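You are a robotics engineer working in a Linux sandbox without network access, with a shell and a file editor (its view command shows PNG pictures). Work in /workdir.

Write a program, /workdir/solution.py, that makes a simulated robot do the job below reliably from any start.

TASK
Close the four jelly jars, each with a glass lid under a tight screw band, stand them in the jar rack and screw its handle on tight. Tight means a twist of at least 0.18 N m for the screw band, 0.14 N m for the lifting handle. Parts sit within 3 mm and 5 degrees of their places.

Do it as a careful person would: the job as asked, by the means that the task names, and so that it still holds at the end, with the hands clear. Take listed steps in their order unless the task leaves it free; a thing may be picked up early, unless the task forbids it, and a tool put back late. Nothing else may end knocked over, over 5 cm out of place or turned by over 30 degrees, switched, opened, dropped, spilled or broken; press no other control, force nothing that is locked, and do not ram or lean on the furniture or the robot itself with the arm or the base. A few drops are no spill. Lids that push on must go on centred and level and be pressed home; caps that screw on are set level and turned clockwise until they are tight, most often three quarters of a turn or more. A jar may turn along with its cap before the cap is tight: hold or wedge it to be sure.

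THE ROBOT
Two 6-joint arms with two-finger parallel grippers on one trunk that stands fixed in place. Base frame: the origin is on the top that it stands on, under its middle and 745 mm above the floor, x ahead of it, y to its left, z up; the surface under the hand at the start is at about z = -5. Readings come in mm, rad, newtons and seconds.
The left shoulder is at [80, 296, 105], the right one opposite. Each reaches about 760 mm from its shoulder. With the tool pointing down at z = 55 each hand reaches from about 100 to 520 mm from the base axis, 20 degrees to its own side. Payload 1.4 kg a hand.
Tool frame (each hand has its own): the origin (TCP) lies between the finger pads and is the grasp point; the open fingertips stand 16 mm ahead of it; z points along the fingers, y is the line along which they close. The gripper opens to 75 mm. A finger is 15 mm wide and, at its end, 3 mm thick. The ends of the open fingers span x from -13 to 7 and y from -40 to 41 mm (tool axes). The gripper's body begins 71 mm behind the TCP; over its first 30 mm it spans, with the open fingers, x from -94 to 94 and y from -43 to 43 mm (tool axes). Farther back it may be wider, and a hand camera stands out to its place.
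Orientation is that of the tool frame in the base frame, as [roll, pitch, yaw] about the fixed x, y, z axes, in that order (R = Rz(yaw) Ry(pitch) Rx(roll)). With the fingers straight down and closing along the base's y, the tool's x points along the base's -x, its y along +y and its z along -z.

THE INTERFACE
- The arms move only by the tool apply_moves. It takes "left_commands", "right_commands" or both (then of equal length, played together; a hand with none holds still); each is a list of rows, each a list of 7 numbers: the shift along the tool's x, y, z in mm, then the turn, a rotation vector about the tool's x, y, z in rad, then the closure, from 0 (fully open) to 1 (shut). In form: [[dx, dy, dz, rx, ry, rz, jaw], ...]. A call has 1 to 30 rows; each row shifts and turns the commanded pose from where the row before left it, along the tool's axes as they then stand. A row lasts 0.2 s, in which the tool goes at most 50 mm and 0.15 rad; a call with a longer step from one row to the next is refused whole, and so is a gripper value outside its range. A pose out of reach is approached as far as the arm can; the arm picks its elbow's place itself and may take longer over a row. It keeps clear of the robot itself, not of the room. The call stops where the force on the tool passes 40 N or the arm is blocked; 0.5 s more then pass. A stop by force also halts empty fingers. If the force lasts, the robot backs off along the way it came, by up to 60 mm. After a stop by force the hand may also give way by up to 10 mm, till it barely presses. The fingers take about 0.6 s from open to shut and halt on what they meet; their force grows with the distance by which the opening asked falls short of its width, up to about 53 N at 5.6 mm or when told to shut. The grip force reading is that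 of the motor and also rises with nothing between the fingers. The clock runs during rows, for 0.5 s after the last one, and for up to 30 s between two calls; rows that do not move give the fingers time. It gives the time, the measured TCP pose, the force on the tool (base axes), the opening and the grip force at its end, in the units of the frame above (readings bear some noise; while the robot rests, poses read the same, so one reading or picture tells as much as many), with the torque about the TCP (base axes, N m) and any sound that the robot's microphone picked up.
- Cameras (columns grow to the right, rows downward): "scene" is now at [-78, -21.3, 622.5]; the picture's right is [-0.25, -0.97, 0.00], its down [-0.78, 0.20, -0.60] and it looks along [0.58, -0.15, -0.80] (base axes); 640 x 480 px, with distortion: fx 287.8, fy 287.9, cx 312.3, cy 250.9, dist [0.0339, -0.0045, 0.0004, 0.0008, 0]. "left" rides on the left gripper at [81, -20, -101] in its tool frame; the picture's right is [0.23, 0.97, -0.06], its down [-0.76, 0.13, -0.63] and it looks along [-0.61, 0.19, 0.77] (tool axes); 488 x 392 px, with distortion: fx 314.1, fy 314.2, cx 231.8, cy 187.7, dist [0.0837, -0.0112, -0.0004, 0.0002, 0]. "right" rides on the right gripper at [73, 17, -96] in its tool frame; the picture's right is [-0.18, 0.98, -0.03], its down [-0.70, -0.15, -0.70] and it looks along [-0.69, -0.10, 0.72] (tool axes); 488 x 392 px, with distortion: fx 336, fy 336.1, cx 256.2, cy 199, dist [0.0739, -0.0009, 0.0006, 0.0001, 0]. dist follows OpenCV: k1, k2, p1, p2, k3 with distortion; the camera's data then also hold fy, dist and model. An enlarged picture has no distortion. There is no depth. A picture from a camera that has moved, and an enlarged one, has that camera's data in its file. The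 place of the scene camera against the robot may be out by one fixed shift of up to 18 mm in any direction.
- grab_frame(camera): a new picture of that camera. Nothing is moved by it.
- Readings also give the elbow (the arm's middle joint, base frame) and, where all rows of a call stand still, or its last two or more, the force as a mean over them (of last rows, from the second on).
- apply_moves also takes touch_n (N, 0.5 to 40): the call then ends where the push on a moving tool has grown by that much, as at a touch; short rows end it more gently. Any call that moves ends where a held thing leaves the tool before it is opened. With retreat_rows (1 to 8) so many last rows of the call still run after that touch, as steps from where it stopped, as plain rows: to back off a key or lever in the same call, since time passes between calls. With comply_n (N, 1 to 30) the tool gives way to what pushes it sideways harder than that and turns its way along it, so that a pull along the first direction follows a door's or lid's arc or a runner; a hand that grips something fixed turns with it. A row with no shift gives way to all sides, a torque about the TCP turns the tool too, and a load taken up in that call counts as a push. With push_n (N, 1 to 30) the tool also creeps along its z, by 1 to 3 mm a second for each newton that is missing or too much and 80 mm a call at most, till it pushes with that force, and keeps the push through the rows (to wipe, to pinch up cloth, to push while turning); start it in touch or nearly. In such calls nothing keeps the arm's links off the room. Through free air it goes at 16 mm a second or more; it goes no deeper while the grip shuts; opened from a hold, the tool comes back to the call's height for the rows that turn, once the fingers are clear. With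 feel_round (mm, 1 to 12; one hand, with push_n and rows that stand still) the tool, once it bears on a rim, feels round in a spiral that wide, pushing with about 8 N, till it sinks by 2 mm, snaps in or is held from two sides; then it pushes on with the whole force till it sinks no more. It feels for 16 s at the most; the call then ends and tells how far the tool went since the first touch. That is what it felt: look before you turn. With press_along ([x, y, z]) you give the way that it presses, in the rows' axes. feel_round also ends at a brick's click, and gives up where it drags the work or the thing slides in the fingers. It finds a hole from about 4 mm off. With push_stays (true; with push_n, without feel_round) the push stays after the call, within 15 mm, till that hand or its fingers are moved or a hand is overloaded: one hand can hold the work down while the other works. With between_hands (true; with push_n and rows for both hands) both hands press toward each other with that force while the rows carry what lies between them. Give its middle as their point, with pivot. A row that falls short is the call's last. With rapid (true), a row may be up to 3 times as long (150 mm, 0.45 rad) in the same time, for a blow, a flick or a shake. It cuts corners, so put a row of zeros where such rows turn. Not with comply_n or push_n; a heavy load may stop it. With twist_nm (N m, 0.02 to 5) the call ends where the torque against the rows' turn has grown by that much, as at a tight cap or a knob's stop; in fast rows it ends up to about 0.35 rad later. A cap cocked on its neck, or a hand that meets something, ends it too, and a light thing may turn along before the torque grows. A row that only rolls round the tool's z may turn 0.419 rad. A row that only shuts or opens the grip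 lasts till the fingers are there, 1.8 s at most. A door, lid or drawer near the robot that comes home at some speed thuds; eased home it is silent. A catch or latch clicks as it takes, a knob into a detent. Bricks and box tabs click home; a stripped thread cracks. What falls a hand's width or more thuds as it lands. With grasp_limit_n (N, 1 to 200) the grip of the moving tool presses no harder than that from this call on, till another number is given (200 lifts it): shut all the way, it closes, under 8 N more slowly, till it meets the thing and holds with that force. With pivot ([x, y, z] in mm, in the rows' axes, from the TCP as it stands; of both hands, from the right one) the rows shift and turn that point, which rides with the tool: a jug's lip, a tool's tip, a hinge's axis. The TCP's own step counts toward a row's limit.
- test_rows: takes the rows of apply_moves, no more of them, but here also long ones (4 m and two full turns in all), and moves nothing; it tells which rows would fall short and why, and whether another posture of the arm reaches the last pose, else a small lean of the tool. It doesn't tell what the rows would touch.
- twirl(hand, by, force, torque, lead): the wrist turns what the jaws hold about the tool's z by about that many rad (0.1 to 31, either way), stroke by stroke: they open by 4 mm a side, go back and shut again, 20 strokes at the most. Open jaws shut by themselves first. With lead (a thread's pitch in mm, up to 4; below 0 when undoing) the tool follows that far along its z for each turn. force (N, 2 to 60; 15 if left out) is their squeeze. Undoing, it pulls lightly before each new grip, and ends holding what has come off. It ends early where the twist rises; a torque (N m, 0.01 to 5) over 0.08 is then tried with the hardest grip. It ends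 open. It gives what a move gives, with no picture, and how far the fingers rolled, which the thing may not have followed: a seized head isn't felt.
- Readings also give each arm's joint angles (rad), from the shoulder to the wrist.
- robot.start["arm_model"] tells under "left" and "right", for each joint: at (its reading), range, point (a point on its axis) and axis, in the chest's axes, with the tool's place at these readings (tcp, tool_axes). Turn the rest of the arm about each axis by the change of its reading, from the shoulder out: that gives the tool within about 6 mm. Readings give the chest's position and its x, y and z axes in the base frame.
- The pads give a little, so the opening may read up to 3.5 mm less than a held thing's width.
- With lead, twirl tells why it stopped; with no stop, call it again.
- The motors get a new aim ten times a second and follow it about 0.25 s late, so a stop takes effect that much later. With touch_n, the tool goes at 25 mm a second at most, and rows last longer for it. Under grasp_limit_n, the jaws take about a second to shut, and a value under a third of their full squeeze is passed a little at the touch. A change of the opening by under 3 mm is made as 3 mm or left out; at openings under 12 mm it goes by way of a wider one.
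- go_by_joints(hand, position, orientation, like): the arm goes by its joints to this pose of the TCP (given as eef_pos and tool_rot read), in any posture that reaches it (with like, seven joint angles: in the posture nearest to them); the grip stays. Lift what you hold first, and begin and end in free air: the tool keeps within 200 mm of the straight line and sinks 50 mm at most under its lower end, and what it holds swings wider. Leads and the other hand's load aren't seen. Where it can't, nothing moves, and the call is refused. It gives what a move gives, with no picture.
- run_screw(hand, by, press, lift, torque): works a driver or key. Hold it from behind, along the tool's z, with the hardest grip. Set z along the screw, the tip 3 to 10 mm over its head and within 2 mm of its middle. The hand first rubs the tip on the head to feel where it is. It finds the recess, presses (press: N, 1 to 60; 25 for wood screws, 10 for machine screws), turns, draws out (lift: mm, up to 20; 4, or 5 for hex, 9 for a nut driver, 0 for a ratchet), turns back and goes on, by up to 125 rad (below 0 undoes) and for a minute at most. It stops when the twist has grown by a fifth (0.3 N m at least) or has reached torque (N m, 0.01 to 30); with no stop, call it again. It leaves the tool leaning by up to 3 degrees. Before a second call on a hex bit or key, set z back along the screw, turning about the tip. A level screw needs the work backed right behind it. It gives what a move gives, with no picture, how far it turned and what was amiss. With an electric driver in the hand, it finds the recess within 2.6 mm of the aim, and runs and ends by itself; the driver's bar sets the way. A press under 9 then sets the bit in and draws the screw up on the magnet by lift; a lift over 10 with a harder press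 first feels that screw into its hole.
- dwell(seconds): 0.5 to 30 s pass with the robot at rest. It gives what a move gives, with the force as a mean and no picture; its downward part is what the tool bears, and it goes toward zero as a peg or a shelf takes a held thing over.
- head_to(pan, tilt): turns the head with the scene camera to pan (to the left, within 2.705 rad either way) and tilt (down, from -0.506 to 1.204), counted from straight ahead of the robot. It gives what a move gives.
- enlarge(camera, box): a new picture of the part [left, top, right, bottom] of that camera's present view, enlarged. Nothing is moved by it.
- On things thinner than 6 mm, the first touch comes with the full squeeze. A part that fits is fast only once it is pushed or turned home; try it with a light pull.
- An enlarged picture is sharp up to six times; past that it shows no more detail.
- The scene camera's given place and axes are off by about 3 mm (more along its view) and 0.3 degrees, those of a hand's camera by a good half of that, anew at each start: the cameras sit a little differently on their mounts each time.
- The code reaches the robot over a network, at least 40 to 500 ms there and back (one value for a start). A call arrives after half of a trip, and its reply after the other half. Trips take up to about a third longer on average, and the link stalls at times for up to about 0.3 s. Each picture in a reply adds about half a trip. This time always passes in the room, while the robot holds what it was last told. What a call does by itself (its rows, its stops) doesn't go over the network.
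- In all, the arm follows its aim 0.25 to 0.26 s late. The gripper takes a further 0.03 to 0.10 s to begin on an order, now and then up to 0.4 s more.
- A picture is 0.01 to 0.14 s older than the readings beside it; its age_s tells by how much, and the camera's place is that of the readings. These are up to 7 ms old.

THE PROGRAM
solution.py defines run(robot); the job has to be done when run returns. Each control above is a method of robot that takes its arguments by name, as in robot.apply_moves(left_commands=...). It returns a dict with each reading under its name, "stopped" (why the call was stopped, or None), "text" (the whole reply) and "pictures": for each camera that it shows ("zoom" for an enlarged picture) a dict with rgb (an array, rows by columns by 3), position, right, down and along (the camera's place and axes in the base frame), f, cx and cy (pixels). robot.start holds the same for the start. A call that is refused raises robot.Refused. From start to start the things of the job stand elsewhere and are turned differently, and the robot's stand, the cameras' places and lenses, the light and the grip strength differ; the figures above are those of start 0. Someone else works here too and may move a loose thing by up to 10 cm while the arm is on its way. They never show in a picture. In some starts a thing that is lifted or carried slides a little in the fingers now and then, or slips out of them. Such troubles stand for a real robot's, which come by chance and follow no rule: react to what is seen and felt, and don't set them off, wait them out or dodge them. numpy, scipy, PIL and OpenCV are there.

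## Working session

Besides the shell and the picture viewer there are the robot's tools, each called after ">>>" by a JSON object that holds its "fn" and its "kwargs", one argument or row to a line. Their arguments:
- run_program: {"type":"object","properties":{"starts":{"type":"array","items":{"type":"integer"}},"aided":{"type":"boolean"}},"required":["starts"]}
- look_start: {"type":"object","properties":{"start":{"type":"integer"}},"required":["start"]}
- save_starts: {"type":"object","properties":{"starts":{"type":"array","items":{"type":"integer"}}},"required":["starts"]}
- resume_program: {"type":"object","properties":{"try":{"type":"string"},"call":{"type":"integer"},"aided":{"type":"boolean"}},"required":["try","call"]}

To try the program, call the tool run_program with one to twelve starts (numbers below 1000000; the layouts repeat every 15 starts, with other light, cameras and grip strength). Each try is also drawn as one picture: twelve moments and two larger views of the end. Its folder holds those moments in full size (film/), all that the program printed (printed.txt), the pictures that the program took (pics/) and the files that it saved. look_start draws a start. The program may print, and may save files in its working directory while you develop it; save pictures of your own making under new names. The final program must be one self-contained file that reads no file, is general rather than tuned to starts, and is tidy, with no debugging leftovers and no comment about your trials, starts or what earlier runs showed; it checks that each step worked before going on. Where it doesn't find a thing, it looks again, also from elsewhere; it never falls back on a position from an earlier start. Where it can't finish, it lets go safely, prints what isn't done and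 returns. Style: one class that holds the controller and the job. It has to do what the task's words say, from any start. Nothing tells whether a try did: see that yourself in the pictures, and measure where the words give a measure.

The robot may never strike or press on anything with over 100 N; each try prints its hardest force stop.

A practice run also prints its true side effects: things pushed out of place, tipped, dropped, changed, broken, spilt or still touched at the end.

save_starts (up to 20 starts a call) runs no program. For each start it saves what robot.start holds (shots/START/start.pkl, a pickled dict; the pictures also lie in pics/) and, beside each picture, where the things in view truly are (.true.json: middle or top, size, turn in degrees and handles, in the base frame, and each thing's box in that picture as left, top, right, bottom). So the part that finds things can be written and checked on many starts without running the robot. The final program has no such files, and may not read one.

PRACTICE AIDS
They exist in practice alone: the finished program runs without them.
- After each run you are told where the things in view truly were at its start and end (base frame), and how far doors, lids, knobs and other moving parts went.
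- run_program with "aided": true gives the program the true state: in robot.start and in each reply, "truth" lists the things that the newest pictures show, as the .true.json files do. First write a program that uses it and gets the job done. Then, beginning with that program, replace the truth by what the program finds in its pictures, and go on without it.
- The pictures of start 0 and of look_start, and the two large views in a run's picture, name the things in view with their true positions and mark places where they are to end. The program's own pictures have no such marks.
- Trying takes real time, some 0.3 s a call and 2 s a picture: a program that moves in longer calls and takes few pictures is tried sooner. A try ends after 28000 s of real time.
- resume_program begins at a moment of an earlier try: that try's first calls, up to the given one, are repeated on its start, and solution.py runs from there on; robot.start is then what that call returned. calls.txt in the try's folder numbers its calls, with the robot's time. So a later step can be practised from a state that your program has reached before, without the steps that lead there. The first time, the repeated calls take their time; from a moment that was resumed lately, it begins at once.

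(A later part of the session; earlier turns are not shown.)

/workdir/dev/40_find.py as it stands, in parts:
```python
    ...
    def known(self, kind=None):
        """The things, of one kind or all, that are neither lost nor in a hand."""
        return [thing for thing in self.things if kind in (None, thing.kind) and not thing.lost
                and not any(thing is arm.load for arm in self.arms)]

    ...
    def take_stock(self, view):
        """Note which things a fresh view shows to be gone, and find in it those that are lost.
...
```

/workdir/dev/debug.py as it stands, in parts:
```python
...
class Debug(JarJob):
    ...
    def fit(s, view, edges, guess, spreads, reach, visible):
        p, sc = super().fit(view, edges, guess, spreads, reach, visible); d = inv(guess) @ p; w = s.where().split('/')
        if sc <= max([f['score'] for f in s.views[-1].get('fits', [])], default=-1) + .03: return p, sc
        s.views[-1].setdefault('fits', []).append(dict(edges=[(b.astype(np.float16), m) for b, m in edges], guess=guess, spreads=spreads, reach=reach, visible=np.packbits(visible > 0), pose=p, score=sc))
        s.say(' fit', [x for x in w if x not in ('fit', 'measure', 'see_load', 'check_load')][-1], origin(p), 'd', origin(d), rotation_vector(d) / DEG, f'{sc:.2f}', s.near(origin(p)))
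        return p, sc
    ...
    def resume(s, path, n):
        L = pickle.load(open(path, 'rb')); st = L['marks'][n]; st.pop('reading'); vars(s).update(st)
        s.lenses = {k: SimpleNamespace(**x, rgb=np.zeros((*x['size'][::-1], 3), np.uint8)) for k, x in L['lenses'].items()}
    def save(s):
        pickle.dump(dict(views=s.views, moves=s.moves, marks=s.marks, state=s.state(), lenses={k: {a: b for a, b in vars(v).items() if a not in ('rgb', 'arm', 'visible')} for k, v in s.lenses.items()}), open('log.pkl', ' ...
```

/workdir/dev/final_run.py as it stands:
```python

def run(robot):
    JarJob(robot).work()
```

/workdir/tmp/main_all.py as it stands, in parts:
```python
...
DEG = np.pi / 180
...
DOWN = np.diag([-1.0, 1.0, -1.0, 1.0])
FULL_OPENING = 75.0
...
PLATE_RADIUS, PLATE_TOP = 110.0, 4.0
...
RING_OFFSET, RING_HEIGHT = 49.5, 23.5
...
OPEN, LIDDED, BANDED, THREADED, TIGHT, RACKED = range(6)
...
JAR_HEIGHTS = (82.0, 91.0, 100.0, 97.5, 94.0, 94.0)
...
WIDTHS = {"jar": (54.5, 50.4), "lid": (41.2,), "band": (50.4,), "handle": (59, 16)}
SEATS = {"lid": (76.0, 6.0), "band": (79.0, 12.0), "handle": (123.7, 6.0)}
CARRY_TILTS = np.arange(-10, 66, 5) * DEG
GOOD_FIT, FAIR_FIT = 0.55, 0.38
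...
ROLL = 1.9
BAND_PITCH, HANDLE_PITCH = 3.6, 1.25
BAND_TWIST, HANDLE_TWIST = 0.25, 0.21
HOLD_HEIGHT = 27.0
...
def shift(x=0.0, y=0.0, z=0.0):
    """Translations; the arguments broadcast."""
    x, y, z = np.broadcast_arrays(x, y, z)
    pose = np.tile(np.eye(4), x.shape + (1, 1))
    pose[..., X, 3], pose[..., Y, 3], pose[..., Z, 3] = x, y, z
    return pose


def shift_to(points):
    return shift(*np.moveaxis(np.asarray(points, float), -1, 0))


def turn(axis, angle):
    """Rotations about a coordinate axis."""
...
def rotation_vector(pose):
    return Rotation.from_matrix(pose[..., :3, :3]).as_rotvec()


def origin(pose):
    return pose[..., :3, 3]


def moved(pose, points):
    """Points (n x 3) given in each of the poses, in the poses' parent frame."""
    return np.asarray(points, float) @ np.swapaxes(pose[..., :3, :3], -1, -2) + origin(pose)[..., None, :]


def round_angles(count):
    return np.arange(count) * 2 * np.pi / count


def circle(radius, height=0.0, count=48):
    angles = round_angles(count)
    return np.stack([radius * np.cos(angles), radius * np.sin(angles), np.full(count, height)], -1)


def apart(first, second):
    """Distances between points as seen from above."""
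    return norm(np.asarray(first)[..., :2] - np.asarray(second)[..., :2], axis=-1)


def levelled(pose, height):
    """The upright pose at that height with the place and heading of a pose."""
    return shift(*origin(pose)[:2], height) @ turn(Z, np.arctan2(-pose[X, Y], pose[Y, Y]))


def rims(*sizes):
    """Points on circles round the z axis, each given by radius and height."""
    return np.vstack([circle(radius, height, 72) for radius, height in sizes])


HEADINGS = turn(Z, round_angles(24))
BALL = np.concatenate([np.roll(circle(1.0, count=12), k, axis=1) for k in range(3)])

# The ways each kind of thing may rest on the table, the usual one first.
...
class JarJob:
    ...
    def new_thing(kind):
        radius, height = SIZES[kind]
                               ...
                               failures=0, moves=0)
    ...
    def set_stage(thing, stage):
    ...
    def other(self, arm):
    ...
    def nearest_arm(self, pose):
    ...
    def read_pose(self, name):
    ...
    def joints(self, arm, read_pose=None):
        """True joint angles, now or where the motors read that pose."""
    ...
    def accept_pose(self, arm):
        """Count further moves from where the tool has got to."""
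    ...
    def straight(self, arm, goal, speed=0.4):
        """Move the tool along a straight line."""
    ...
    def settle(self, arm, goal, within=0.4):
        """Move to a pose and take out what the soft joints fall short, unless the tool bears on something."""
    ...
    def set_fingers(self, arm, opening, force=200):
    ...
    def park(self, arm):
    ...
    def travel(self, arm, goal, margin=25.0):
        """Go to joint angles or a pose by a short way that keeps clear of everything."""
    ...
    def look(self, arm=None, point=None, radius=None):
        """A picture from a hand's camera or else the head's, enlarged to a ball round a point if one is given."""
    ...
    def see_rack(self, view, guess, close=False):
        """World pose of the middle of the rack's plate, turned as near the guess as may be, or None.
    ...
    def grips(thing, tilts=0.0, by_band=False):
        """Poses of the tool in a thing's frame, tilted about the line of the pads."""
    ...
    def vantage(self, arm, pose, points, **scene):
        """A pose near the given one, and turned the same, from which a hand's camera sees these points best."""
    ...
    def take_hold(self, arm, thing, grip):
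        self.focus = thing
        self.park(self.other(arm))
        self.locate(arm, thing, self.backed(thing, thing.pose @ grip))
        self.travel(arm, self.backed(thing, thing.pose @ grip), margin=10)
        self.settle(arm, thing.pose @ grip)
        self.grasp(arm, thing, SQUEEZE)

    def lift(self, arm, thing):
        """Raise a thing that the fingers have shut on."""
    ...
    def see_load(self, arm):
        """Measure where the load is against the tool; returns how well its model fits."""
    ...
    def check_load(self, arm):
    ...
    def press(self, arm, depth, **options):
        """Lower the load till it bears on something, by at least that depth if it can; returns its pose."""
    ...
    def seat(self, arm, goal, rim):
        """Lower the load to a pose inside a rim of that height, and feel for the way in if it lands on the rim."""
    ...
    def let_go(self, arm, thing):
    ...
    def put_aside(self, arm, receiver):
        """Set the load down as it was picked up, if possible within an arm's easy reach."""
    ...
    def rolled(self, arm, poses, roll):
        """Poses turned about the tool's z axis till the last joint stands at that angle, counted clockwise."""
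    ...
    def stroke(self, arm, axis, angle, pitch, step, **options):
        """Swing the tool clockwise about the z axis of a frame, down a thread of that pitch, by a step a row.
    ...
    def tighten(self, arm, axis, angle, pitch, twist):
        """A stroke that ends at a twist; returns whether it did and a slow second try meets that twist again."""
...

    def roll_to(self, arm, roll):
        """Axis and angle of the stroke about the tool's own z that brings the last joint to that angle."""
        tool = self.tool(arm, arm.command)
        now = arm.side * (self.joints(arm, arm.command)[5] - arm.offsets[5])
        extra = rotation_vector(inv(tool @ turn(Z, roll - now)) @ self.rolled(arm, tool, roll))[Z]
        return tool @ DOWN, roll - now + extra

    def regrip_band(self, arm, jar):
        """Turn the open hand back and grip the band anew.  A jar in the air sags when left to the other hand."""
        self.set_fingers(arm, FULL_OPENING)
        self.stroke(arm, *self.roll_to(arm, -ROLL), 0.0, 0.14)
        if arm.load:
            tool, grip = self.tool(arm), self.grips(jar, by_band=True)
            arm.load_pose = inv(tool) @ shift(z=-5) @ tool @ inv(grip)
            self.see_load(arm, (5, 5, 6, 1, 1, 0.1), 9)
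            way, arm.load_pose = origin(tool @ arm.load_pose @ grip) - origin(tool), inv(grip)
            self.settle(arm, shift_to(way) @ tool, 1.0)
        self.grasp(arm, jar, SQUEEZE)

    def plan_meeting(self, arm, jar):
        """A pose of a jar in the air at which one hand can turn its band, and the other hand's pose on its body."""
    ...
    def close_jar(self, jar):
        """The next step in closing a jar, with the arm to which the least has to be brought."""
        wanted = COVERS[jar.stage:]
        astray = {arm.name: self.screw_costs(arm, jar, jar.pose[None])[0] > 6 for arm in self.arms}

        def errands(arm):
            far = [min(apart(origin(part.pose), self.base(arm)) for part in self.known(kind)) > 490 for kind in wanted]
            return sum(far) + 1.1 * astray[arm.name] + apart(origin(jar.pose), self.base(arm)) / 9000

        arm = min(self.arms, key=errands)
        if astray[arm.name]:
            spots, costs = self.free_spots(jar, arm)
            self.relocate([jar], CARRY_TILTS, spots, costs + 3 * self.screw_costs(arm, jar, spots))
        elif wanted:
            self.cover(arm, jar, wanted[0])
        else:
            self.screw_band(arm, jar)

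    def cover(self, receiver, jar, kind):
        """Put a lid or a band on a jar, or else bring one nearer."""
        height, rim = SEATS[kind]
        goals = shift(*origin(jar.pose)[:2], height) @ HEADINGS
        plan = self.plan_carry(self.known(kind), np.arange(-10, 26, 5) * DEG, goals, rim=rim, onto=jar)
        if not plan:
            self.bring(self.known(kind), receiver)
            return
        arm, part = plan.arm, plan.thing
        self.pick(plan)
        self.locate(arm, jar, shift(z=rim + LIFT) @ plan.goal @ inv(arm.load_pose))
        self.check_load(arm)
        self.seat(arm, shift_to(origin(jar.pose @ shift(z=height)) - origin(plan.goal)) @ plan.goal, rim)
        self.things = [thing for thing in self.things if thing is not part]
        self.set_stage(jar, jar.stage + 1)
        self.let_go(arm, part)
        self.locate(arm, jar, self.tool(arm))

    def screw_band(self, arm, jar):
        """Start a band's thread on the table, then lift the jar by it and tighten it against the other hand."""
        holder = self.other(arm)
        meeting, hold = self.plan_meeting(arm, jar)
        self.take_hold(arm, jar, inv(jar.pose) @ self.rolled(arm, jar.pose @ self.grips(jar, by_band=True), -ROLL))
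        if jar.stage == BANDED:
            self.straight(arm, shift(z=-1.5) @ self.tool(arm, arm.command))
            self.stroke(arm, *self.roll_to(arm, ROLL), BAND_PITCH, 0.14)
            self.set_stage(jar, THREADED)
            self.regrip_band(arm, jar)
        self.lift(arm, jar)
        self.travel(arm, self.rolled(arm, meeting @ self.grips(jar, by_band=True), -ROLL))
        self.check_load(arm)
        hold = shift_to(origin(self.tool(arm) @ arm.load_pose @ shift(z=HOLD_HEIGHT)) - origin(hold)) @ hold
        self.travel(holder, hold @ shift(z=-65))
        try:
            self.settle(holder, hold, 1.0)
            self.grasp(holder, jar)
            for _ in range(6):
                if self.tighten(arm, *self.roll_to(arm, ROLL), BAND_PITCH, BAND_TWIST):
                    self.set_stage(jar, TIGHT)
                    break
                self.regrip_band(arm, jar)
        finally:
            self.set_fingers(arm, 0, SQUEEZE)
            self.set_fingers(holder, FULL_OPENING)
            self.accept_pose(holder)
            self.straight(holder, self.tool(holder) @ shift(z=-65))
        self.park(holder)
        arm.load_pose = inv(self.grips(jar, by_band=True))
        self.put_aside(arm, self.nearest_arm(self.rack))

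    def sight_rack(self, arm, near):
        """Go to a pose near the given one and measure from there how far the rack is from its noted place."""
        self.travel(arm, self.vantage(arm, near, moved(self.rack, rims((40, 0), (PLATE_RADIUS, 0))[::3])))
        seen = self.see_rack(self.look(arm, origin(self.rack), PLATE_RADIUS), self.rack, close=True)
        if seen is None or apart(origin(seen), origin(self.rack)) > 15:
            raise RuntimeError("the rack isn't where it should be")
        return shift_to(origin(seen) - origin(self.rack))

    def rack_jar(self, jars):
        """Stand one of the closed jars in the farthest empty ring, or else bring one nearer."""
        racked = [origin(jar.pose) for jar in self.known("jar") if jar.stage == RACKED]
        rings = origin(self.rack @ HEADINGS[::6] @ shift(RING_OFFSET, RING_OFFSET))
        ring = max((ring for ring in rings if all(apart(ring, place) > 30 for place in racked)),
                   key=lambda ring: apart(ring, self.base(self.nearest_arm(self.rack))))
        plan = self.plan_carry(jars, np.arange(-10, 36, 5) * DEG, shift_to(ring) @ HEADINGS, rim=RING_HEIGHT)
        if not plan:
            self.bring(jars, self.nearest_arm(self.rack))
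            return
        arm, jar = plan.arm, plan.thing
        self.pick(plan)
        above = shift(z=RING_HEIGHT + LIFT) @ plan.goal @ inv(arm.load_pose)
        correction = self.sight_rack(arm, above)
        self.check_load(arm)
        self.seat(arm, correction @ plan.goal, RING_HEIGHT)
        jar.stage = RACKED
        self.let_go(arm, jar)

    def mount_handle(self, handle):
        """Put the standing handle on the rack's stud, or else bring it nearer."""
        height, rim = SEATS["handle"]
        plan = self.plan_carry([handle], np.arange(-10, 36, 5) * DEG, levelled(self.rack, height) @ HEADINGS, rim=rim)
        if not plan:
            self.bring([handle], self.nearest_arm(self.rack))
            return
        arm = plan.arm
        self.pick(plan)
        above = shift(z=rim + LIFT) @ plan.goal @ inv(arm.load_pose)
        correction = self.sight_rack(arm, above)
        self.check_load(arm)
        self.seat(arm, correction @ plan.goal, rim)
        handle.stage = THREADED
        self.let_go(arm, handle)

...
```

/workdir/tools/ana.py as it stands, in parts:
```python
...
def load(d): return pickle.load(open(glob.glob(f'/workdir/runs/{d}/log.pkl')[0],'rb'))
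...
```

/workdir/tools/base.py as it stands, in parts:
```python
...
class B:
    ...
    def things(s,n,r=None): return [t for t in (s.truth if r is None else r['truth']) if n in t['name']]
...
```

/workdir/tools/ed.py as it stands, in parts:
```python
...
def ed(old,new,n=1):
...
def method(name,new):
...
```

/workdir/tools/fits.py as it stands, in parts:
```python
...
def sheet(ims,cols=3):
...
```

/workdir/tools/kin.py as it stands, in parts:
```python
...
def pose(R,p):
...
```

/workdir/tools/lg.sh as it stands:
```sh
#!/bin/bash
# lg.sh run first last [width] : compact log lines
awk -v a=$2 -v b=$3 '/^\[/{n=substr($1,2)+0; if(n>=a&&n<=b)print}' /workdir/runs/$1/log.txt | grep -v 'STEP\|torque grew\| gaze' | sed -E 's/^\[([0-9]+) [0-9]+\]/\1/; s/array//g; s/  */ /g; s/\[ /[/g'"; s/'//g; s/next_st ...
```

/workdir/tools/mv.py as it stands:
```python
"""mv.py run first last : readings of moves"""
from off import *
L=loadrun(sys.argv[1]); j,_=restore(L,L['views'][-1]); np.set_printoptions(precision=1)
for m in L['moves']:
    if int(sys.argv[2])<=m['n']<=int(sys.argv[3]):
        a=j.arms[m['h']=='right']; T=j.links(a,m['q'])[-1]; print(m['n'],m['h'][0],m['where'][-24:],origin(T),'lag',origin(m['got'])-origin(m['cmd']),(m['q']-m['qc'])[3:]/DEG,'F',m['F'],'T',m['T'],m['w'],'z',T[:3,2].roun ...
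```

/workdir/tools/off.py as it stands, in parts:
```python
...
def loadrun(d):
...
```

```bash
cd /workdir/tools && python - <<'E'
from ed import *
method('settle','''    def settle(self, arm, goal, within=0.6):
        """Move to a pose and take out what the soft joints fall short, unless the tool bears on something."""
        self.straight(arm, goal)
        for _ in range(6):
            tool = self.tool(arm)
            there = (norm((origin(tool) - origin(goal)) * (1, 1, 0.5)) < within
                     and norm(rotation_vector(inv(goal) @ tool)) < 1.5 * within * DEG)
            if there or norm(self.reading[arm.name + "_contact_force"]) > 14:
                break
            self.accept_pose(arm)
            self.straight(arm, goal)
''')
ed('''        self.settle(arm, thing.pose @ grip)
''','''        self.settle(arm, thing.pose @ grip, 0.8)
''')
method('seat','''    def seat(self, arm, goal):
        """Lower the load to a pose inside a rim; while it lands on the rim, try again close by."""
        _, rim, slack = SEATS[arm.load.kind]
        above, heights = shift(z=rim + 6) @ goal, []
        self.travel(arm, above @ inv(arm.load_pose), margin=10)
        for offset in SEARCH:
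            self.settle(arm, shift_to(offset) @ above @ inv(arm.load_pose))
            heights.append(self.press(arm, rim + 6)[Z, 3])
            level = self.see_load(arm) > GOOD_FIT and (self.tool(arm) @ arm.load_pose)[Z, Z] > np.cos(8 * DEG)
            if level and heights[-1] < max(goal[Z, 3] + slack, np.median(heights) - 0.55 * rim):
                return
            self.straight(arm, shift(z=above[Z, 3] - heights[-1]) @ self.tool(arm), 0.25)
            if not level:
                break
        raise RuntimeError(f"a {arm.load.kind} doesn't go down into its place")
''')
ed('''SEATS = {"lid": (76.0, 6.0), "band": (79.0, 12.0), "handle": (123.7, 6.0)}''',
'''SEATS = {"jar": (PLATE_TOP, RING_HEIGHT, 9.0), "lid": (76.0, 6.0, 1.4), "band": (79.0, 12.0, 5.0),
         "handle": (123.7, 6.0, 3.0)}''')
ed('''HEADINGS = turn(Z, round_angles(24))
''','''HEADINGS = turn(Z, round_angles(24))
SEARCH = np.vstack([circle(radius, count=count) for radius, count in ((0, 1), (1.8, 6), (0, 1), (3.6, 10))])
''')
ed('''        height, rim = SEATS[kind]
''','''        height, rim, _ = SEATS[kind]
''')
ed('''        height, rim = SEATS["handle"]
''','''        height, rim, _ = SEATS["handle"]
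''')
ed('''        self.seat(arm, shift_to(origin(jar.pose @ shift(z=height)) - origin(plan.goal)) @ plan.goal, rim)''',
'''        self.seat(arm, shift(*(origin(jar.pose @ shift(z=height)) - origin(plan.goal))[:2]) @ plan.goal)''')
ed('''self.seat(arm, correction @ plan.goal, RING_HEIGHT)''','''self.seat(arm, correction @ plan.goal)''')
ed('''self.seat(arm, correction @ plan.goal, rim)''','''self.seat(arm, correction @ plan.goal)''')
method('sight_rack','''    def sight_rack(self, arm, near):
        """Go to a pose near the given one and measure from there how the rack differs from its noted pose.
        Where the hand sees too little of the plate, the head has to confirm that it hasn't moved."""
        self.travel(arm, self.vantage(arm, near, moved(self.rack, rims((40, 0), (PLATE_RADIUS, 0))[::3])))
        seen = self.see_rack(self.look(arm, origin(self.rack), PLATE_RADIUS), self.rack, close=True)
        if seen is None and self.take_stock(self.look()):
            seen = self.rack
        if seen is None or apart(origin(seen), origin(self.rack)) > 15:
            raise RuntimeError("the rack isn't where it should be")
        return seen @ inv(self.rack)
''')
method('regrip_band','')
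method('roll_to','''    def roll_to(self, arm, roll):
        """Axis and angle of the stroke about the axis of what is held that brings the last joint to that angle."""
        tool = self.tool(arm, arm.command)
        now = arm.side * (self.joints(arm, arm.command)[5] - arm.offsets[5])
        extra = rotation_vector(inv(tool @ turn(Z, roll - now)) @ self.rolled(arm, tool, roll))[Z]
        return tool @ arm.load_pose, roll - now + extra
''')
method('screw_band','''    def screw_band(self, arm, jar):
        """Start a band's thread on the table, then lift the jar by it and tighten it against the other hand."""
        holder, grip = self.other(arm), self.grips(jar, by_band=True)
        meeting, hold = self.plan_meeting(arm, jar)
        self.take_hold(arm, jar, inv(jar.pose) @ self.rolled(arm, jar.pose @ grip, -ROLL))
        if jar.stage == BANDED:
            arm.load_pose = inv(grip)
            self.straight(arm, shift(z=-1.5) @ self.tool(arm, arm.command))
            self.stroke(arm, *self.roll_to(arm, ROLL), BAND_PITCH, 0.14)
            self.set_stage(jar, THREADED)
            jar.pose = self.tool(arm) @ inv(self.grips(jar))
        self.lift(arm, jar)
        self.travel(arm, self.rolled(arm, meeting @ grip, -ROLL))
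        self.check_load(arm)
        hold = shift_to(origin(self.tool(arm) @ arm.load_pose @ shift(z=HOLD_HEIGHT)) - origin(hold)) @ hold
        self.travel(holder, hold @ shift(z=-65))
        try:
            self.settle(holder, hold, 1.2)
            self.turn_band(arm, holder, jar)
        finally:
            self.set_fingers(holder, FULL_OPENING)
            self.accept_pose(holder)
            self.straight(holder, self.tool(holder) @ shift(z=-65))
        self.park(holder)
        self.put_aside(arm, self.nearest_arm(self.rack))

    def turn_band(self, arm, holder, jar):
        """Turn a band till it is tight.  The holder lets the jar go back with the band between the strokes."""
        for _ in range(5):
            self.set_fingers(holder, 0)
            if holder.width < 10:
                band = self.new_thing("band")
                band.pose, band.lost, jar.lost = jar.pose, False, True
                arm.load, arm.load_pose = band, arm.load_pose @ shift(z=jar.height - band.height)
                self.things.append(band)
                self.set_stage(jar, LIDDED)
                raise RuntimeError("a band's thread hasn't caught")
            if self.tighten(arm, *self.roll_to(arm, ROLL), BAND_PITCH, BAND_TWIST):
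                self.set_stage(jar, TIGHT)
                arm.load_pose = arm.load_pose @ shift(z=JAR_HEIGHTS[THREADED] - jar.height)
                return
            self.set_fingers(holder, FULL_OPENING)
            self.stroke(arm, *self.roll_to(arm, -ROLL), BAND_PITCH, 0.14)
        raise RuntimeError("a band doesn't get tight")
''')
E
cat ed.py | head -30; cat ../dev/x_exp.py | head -30; cat build.sh
```

```text
import glob
def ed(old,new,n=1):
    fs=[f for f in glob.glob('/workdir/dev/[0-9]*.py')+['/workdir/dev/debug.py'] if old in open(f).read()]
    c=sum(open(f).read().count(old) for f in fs)
    if c!=n and n>0 or c==0: print('EDIT FAILED',c,repr(old[:70])); return
    for f in fs:
        s=open(f).read(); open(f,'w').write(s.replace(old,new))
def method(name,new):
    import re
    for f in glob.glob('/workdir/dev/[0-9]*.py'):
        s=open(f).read(); m=re.search(r'(    @staticmethod\n)?    def '+name+r'\(.*?\n(?=    @|    def |    # ---|\S|\Z)',s,re.S)
        if m: open(f,'w').write(s[:m.start()]+(new.strip('\n')+'\n\n' if new else '')+s[m.end():]); return
    print('NO METHOD',name)
class Exp(Debug):
    def next_step(j):
        if j.rack is None: j.survey()
        for a in j.arms:
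            if not a.calibrated: j.calibrate(a)
        j.search(); h=j.known('handle')[0]
        j.say('STEP'); j.marks[j.spy.n] = copy.deepcopy(j.state())
        jars=[t for t in j.known('jar') if t.stage!=RACKED]
        if not j.upright(h): j.stand_up(h,j.nearest_arm(j.rack))
        elif jars: j.rack_jar(jars)
        elif h.stage==OPEN: j.mount_handle(h)
        elif h.stage==THREADED: j.screw_handle(h)
        else: j.recover(); return False
        return True
def run(robot):
    p=robot.start['left_eef_pos']; exp=apart(p,(238.6,462.7))<3 or apart(p,(192.8,623.7))<3
    j=(Exp if exp else Debug)(robot); j.spy.most=5; j.spy.lenient=True
    try: j.work(); j.recover()
    except Exception as e: print('ERR',e); j.say(traceback.format_exc())
    finally: j.save(); print([t.stage for t in j.things if t.kind in('jar','handle')], j.spy.t, round(time.time()-j.spy.t0))
#!/bin/bash
# build.sh [run file]  : practice build with logging;  build.sh final : the real thing
cd /workdir
if [ "$1" = final ]; then cat dev/[0-9]*.py dev/final_run.py > solution.py; else cat dev/[0-9]*.py dev/debug.py dev/${1:-x_run}.py > solution.py; fi
python -m py_compile solution.py
```

```bash
cd /workdir/tools && python - <<'E'
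from ed import *
ed("st = L['marks'][n]; st.pop('reading')","st = L['marks'].get(n) or [v for v in L['views'] if v['n'] == n][0]['state']; st.pop('reading')")
ed("[x for x in w if x not in ('fit', 'measure', 'see_load', 'check_load')][-1]","(['-'] + [x for x in w if x not in ('fit', 'measure', 'see_load', 'check_load')])[-1]")
E
sed -n '219p;300p' ../runs/024_start50/calls.txt; sed -n '144p;153p' ../runs/024_start52/calls.txt; sed -n '382p;392p' ../runs/024_start54/calls.txt
cat > ../dev/x_exp.py <<'E'
def tilts(j,arm,jar):
    j.look(arm,origin(jar.pose)+(0,0,70),60); return ' '.join(f"{t['name'].split()[-1][0]}{[int(x) for x in t['centre']]}t{t['tilt']}".replace(' ','') for t in j.spy.truth if apart(t['centre'],origin(jar.pose))<45)
def pinch(j,arm,jar,roll,z):
    g=j.rolled(arm,shift(*origin(jar.pose)[:2],z)@DOWN,roll); j.travel(arm,shift(z=36)@g); j.settle(arm,g,.8)
    j.set_fingers(arm,0,10); w=arm.width; j.set_fingers(arm,75); j.straight(arm,shift(z=36)@g); print('pinch',roll,g[:2,Y].round(1),w,tilts(j,arm,jar))
def run(robot):
    j=Debug(robot,('/workdir/runs/024_start52/log.pkl',144)); arm=j.arms[0]; arm.command=j.read_pose('left')
    try:
        jar=[t for t in j.known('jar') if t.stage==LIDDED][0]; band=arm.load
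        goal=levelled(j.tool(arm)@arm.load_pose,79); goal[:2,3]=jar.pose[:2,3]; above=shift(z=18)@goal; j.travel(arm,above@inv(arm.load_pose),margin=10); print('toolx',j.tool(arm)[:2,X])
        for o in ((-2,-2),(-4,-1),(0,-3),(-2,2),(0,0),(2,0),(4,0)):
            j.settle(arm,shift(*o)@above@inv(arm.load_pose)); a=tilts(j,arm,jar); p=j.press(arm,18); s=j.see_load(arm); t=np.arccos((j.tool(arm)@arm.load_pose)[Z,Z])/DEG
            print(o,a,'->',origin(p)-origin(goal),f'{s:.2f} {t:.0f}',tilts(j,arm,jar))
            if max(x['tilt'] for x in j.spy.truth if 'band' in x['name'])>8: break
            j.straight(arm,shift(z=above[Z,3]-p[Z,3])@j.tool(arm),.25)
        j.things=[t for t in j.things if t is not band]; j.let_go(arm,band); print('released',tilts(j,arm,jar))
        for r in (0,1.57): pinch(j,arm,jar,r,91)
    except Exception: print(traceback.format_exc()[-600:])
    j.save()
E
./build.sh x_exp
```

```text
219 454.7 s enlarge
300 613.1 s apply_moves
144 259.1 s enlarge
153 273.6 s enlarge
382 670.6 s enlarge
392 685.3 s enlarge
```

>>> {"fn": "resume_program", "kwargs": {
  "try": "024_start52",
  "call": 144,
  "aided": true
}}

```text
start 52: the program ran to its end; ended at 357 s after 72 calls; force stops 0; side effects: none; picture: runs/026_start52/film.png
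truly, at the start (base frame, mm): jar rack middle [350.0, 220.0, 60.0], turned -85.0 degrees; quince jelly jar middle [335.0, 652.0, 36.0], turned -151.0 degrees; glass lid middle [342.0, -238.0, 2.0], turned -24.0 degrees; quince jelly jar middle [198.0, 418.0, 36.0], turned -9.0 degrees; glass lid middle [363.0, 68.0, 2.0], turned 120.0 degrees; quince jelly jar middle [552.0, 522.0, 36.0], turned -138.0 degrees; glass lid middle [428.0, -33.0, 2.0], turned -74.0 degrees; quince jelly jar middle [481.0, 450.0, 36.0], turned -107.0 degrees; glass lid middle [183.0, 159.0, 2.0], turned -33.0 degrees; screw band middle [147.0, 67.0, 5.0], turned 51.0 degrees; screw band middle [277.0, -103.0, 5.0], turned -7.0 degrees; screw band middle [460.0, 56.0, 5.0], turned -6.0 degrees; screw band middle [91.0, -74.0, 5.0], turned 57.0 degrees; lifting handle middle [284.0, 442.0, 5.0], turned -95.0 degrees; copper preserving pan middle [558.0, -220.0, 48.0], turned -111.0 degrees
truly, at the end (base frame, mm): jar rack middle [350.0, 220.0, 60.0], turned -85.0 degrees; quince jelly jar middle [335.0, 652.0, 36.0], turned -151.0 degrees; glass lid middle [342.0, -238.0, 2.0], turned -24.0 degrees; quince jelly jar middle [206.0, 423.0, 36.0], turned -10.0 degrees; glass lid middle [363.0, 68.0, 2.0], turned 120.0 degrees; quince jelly jar middle [552.0, 522.0, 36.0], turned -138.0 degrees; glass lid middle [428.0, -33.0, 2.0], turned -74.0 degrees; quince jelly jar middle [481.0, 450.0, 36.0], turned -107.0 degrees; glass lid middle [207.0, 424.0, 78.0], turned 22.0 degrees; screw band middle [277.0, -103.0, 5.0], turned -7.0 degrees; screw band middle [460.0, 56.0, 5.0], turned -6.0 degrees; screw band middle [91.0, -74.0, 5.0], turned 57.0 degrees; lifting handle middle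 [284.0, 442.0, 5.0], turned -95.0 degrees
toolx [-0.7 -0.7]
(-2, -2) j[198,418,36]t0 l[198,416,78]t0 b[197,416,101]t1 -> [ 0.2 -1.4  1.8] 0.85 1 j[200,416,36]t1 l[201,417,78]t1 b[200,417,84]t1
(-4, -1) j[204,418,36]t0 l[203,419,78]t0 b[195,417,102]t1 -> [-4.1 -1.3 12.3] 0.92 0 j[204,418,36]t0 l[203,419,78]t0 b[194,417,96]t1
(0, -3) j[204,418,36]t0 l[203,419,78]t0 b[198,415,101]t0 -> [ 0.5 -2.8 12.6] 0.88 0 j[204,418,36]t0 l[203,419,78]t0 b[199,415,96]t0
(-2, 2) j[204,418,36]t0 l[203,419,78]t0 b[197,421,101]t1 -> [-1.6  1.3 12.1] 0.97 1 j[204,418,36]t0 l[203,419,78]t0 b[197,420,96]t1
(0, 0) j[204,418,36]t0 l[203,419,78]t0 b[198,418,101]t1 -> [-0.1 -0.3 12.4] 0.93 0 j[204,418,36]t0 l[203,418,78]t0 b[198,418,96]t1
(2, 0) j[204,418,36]t0 l[203,418,78]t0 b[201,417,101]t1 -> [ 3.6 -0.4  3.1] 0.85 0 j[204,418,36]t0 l[203,418,78]t0 b[202,418,87]t1
(4, 0) j[204,418,36]t0 l[203,418,78]t0 b[203,419,101]t1 -> [5.4 0.1 0.6] 0.85 0 j[204,418,36]t0 l[203,418,78]t0 b[204,418,84]t1
released j[209,420,36]t0 l[210,419,78]t0 b[215,416,85]t31
pinch 0 [-0.7  0.7] 42.0 j[207,424,36]t0 l[207,424,78]t0
pinch 1.57 [0.9 0.5] 42.0 j[206,423,36]t0 l[207,424,78]t0
```

```bash
cd /workdir/tools && ./lg.sh 026_start52 140 230 130 | tail -5; sed -n '195,204p' ../runs/026_start52/calls.txt; python mv.py 026_start52 195 202 | cut -c1-160; python - <<'E'
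from fits import *
L=loadrun('026_start52'); V=L['views']; print([v['n'] for v in V])
sheet([cv2.resize(cv2.imread(V[i]['file']),(420,336),interpolation=cv2.INTER_AREA) for i in (0,1,-6,-5,-3,-2)])
E
```

```text
181 fit - [196.9 408. 111.7] d [0.1 -0. -0.1] [-0. -0.1 0. ] 0.93 jar[204, 418, 36]y-9t0 lid[203, 418, 78]y31t0 band[198, 418, 96]
187 press {} [199.7 407.5 97.1] -> [201.1 407.6 82.1] F[-0.4 -0.7 6.4] T[0.15, -0.09, 0.0] w50.2 None
188 fit - [200.5 407.7 102.1] d [0.3 -0.1 -0.4] [0. -0.1 0. ] 0.85 jar[204, 418, 36]y-9t0 lid[203, 418, 78]y31t0 band[202, 418, 87
195 press {} [201.5 407.7 96.9] -> [202.8 408.1 79.6] F[0.8 -0.8 8. ] T[0.17, 0.14, -0.04] w50.2 None
196 fit - [202.7 409.2 99.3] d [0. 0. -0.1] [-0. -0.1 0. ] 0.85 jar[204, 418, 36]y-9t0 lid[203, 418, 78]y31t0 band[204, 418, 84]y1
195 327.5 s apply_moves
196 327.7 s enlarge
197 328.1 s enlarge
198 329.6 s apply_moves
199 330.9 s apply_moves
200 332.4 s apply_moves
201 332.6 s enlarge
202 333.9 s apply_moves
203 335.4 s apply_moves
204 336.7 s apply_moves
195 l press/press [202.7 408.9  99.3] lag [  1.   -0.3 -17.3] [-4.  -0.1  0.5] F [0.8, -0.8, 8.0] T [0.17, 0.14, -0.04] 50.2 z [-0.02, -0.02, -1.0]
198 l straight [203.8 409.  114.1] lag [ 1.1 -0.1 -2.6] [-0.6  0.   0.2] F [-1.2, 0.9, -1.0] T [0.0, 0.0, 0.0] 50.2 z [-0.02, -0.02, -1.0]
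199 l et_go/let_go/set_fingers [202.9 408.7 114.4] lag [ 0.2 -0.4 -2.4] [-0.5  0.2  0.3] F [1.5, 0.6, 0.2] T [-0.02, -0.02, 0.0] 75.1 z [-0.02, -0.02, -1.0]
200 l let_go/let_go/straight [203.9 410.1 148.4] lag [ 0.1  0.7 -2. ] [-0.5 -0.  -0.1] F [-2.1, -2.0, -2.8] T [0.03, -0.01, -0.01] 75.1 z [-0.02, -0.02, -1.0]
202 l travel [197.6 407.6 128. ] lag [ 0.2 -0.5  1. ] [0.4 0.1 0.1] F [2.0, 1.6, 1.8] T [0.02, 0.04, -0.01] 75.1 z [-0.0, -0.0, -1.0]
[148, 150, 151, 156, 158, 159, 165, 167, 168, 172, 174, 175, 179, 181, 182, 186, 188, 189, 194, 196, 197, 201, 209, 216]
```

View /workdir/tmp/m.png

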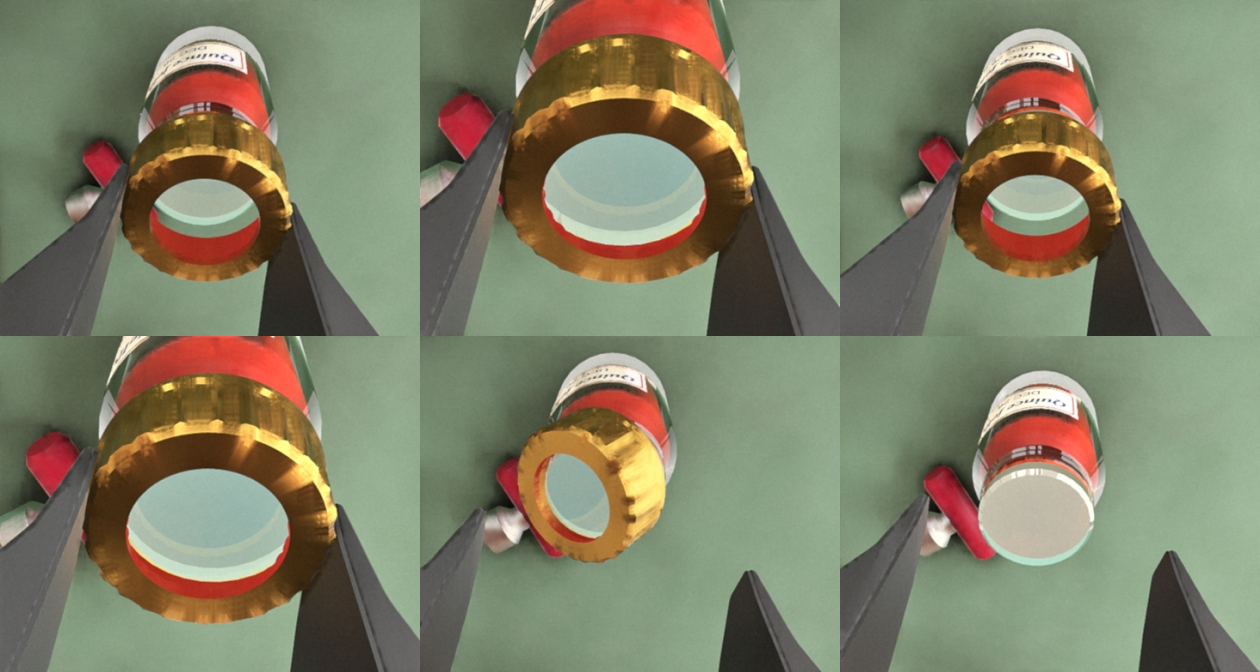

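```bash
cd /workdir && wc -l dev/* && ls tools runs
```

```text
   194 dev/00_head.py
   132 dev/10_arm.py
   145 dev/20_plan.py
   209 dev/30_cam.py
   279 dev/40_find.py
   109 dev/45_fit.py
   214 dev/50_carry.py
   296 dev/60_job.py
    95 dev/debug.py
     3 dev/final_run.py
    19 dev/x_exp.py
    35 dev/x_probe.py
    17 dev/x_probe2.py
    17 dev/x_run.py
     3 dev/x_survey.py
  1767 total
runs:
002_start1
003_start1
004_start0
005_start12
005_start4
005_start7
006_start4
007_start4
008_start4
009_start4
010_start4
012_start4
013_start34
014_start34
014_start40
015_start30
015_start31
015_start32
015_start33
015_start35
015_start36
015_start37
015_start38
015_start39
015_start41
015_start42
015_start43
016_start44
016_start46
016_start51
017_start46
017_start51
018_start35
018_start37
018_start46
019_start4
020_start44
021_start35
021_start37
021_start46
022_start16
022_start22
022_start36
023_start36
024_start45
024_start47
024_start48
024_start50
024_start52
024_start53
024_start54
024_start61
025_start45
025_start48
026_start52

tools:
ana.py
base.py
base2.py
build.sh
closeups.py
clut.py
covers.py
covers2.py
covers3.py
dims.py
ed.py
fence.py
fits.py
kin.py
lagplot.py
lat.py
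lg.sh
lidtilt.py
loads.py
locs.py
mock.py
mockall.sh
mont.py
mv.py
off.py
probe.py
probe2.py
probe3.py
probe4.py
probe5.py
probe6.py
probe7.py
probe8.py
rackviews.py
seats.py
sights.py
stock.py
strokes.py
t1.py
t2.py
t3.py
t4.py
t5.py
```

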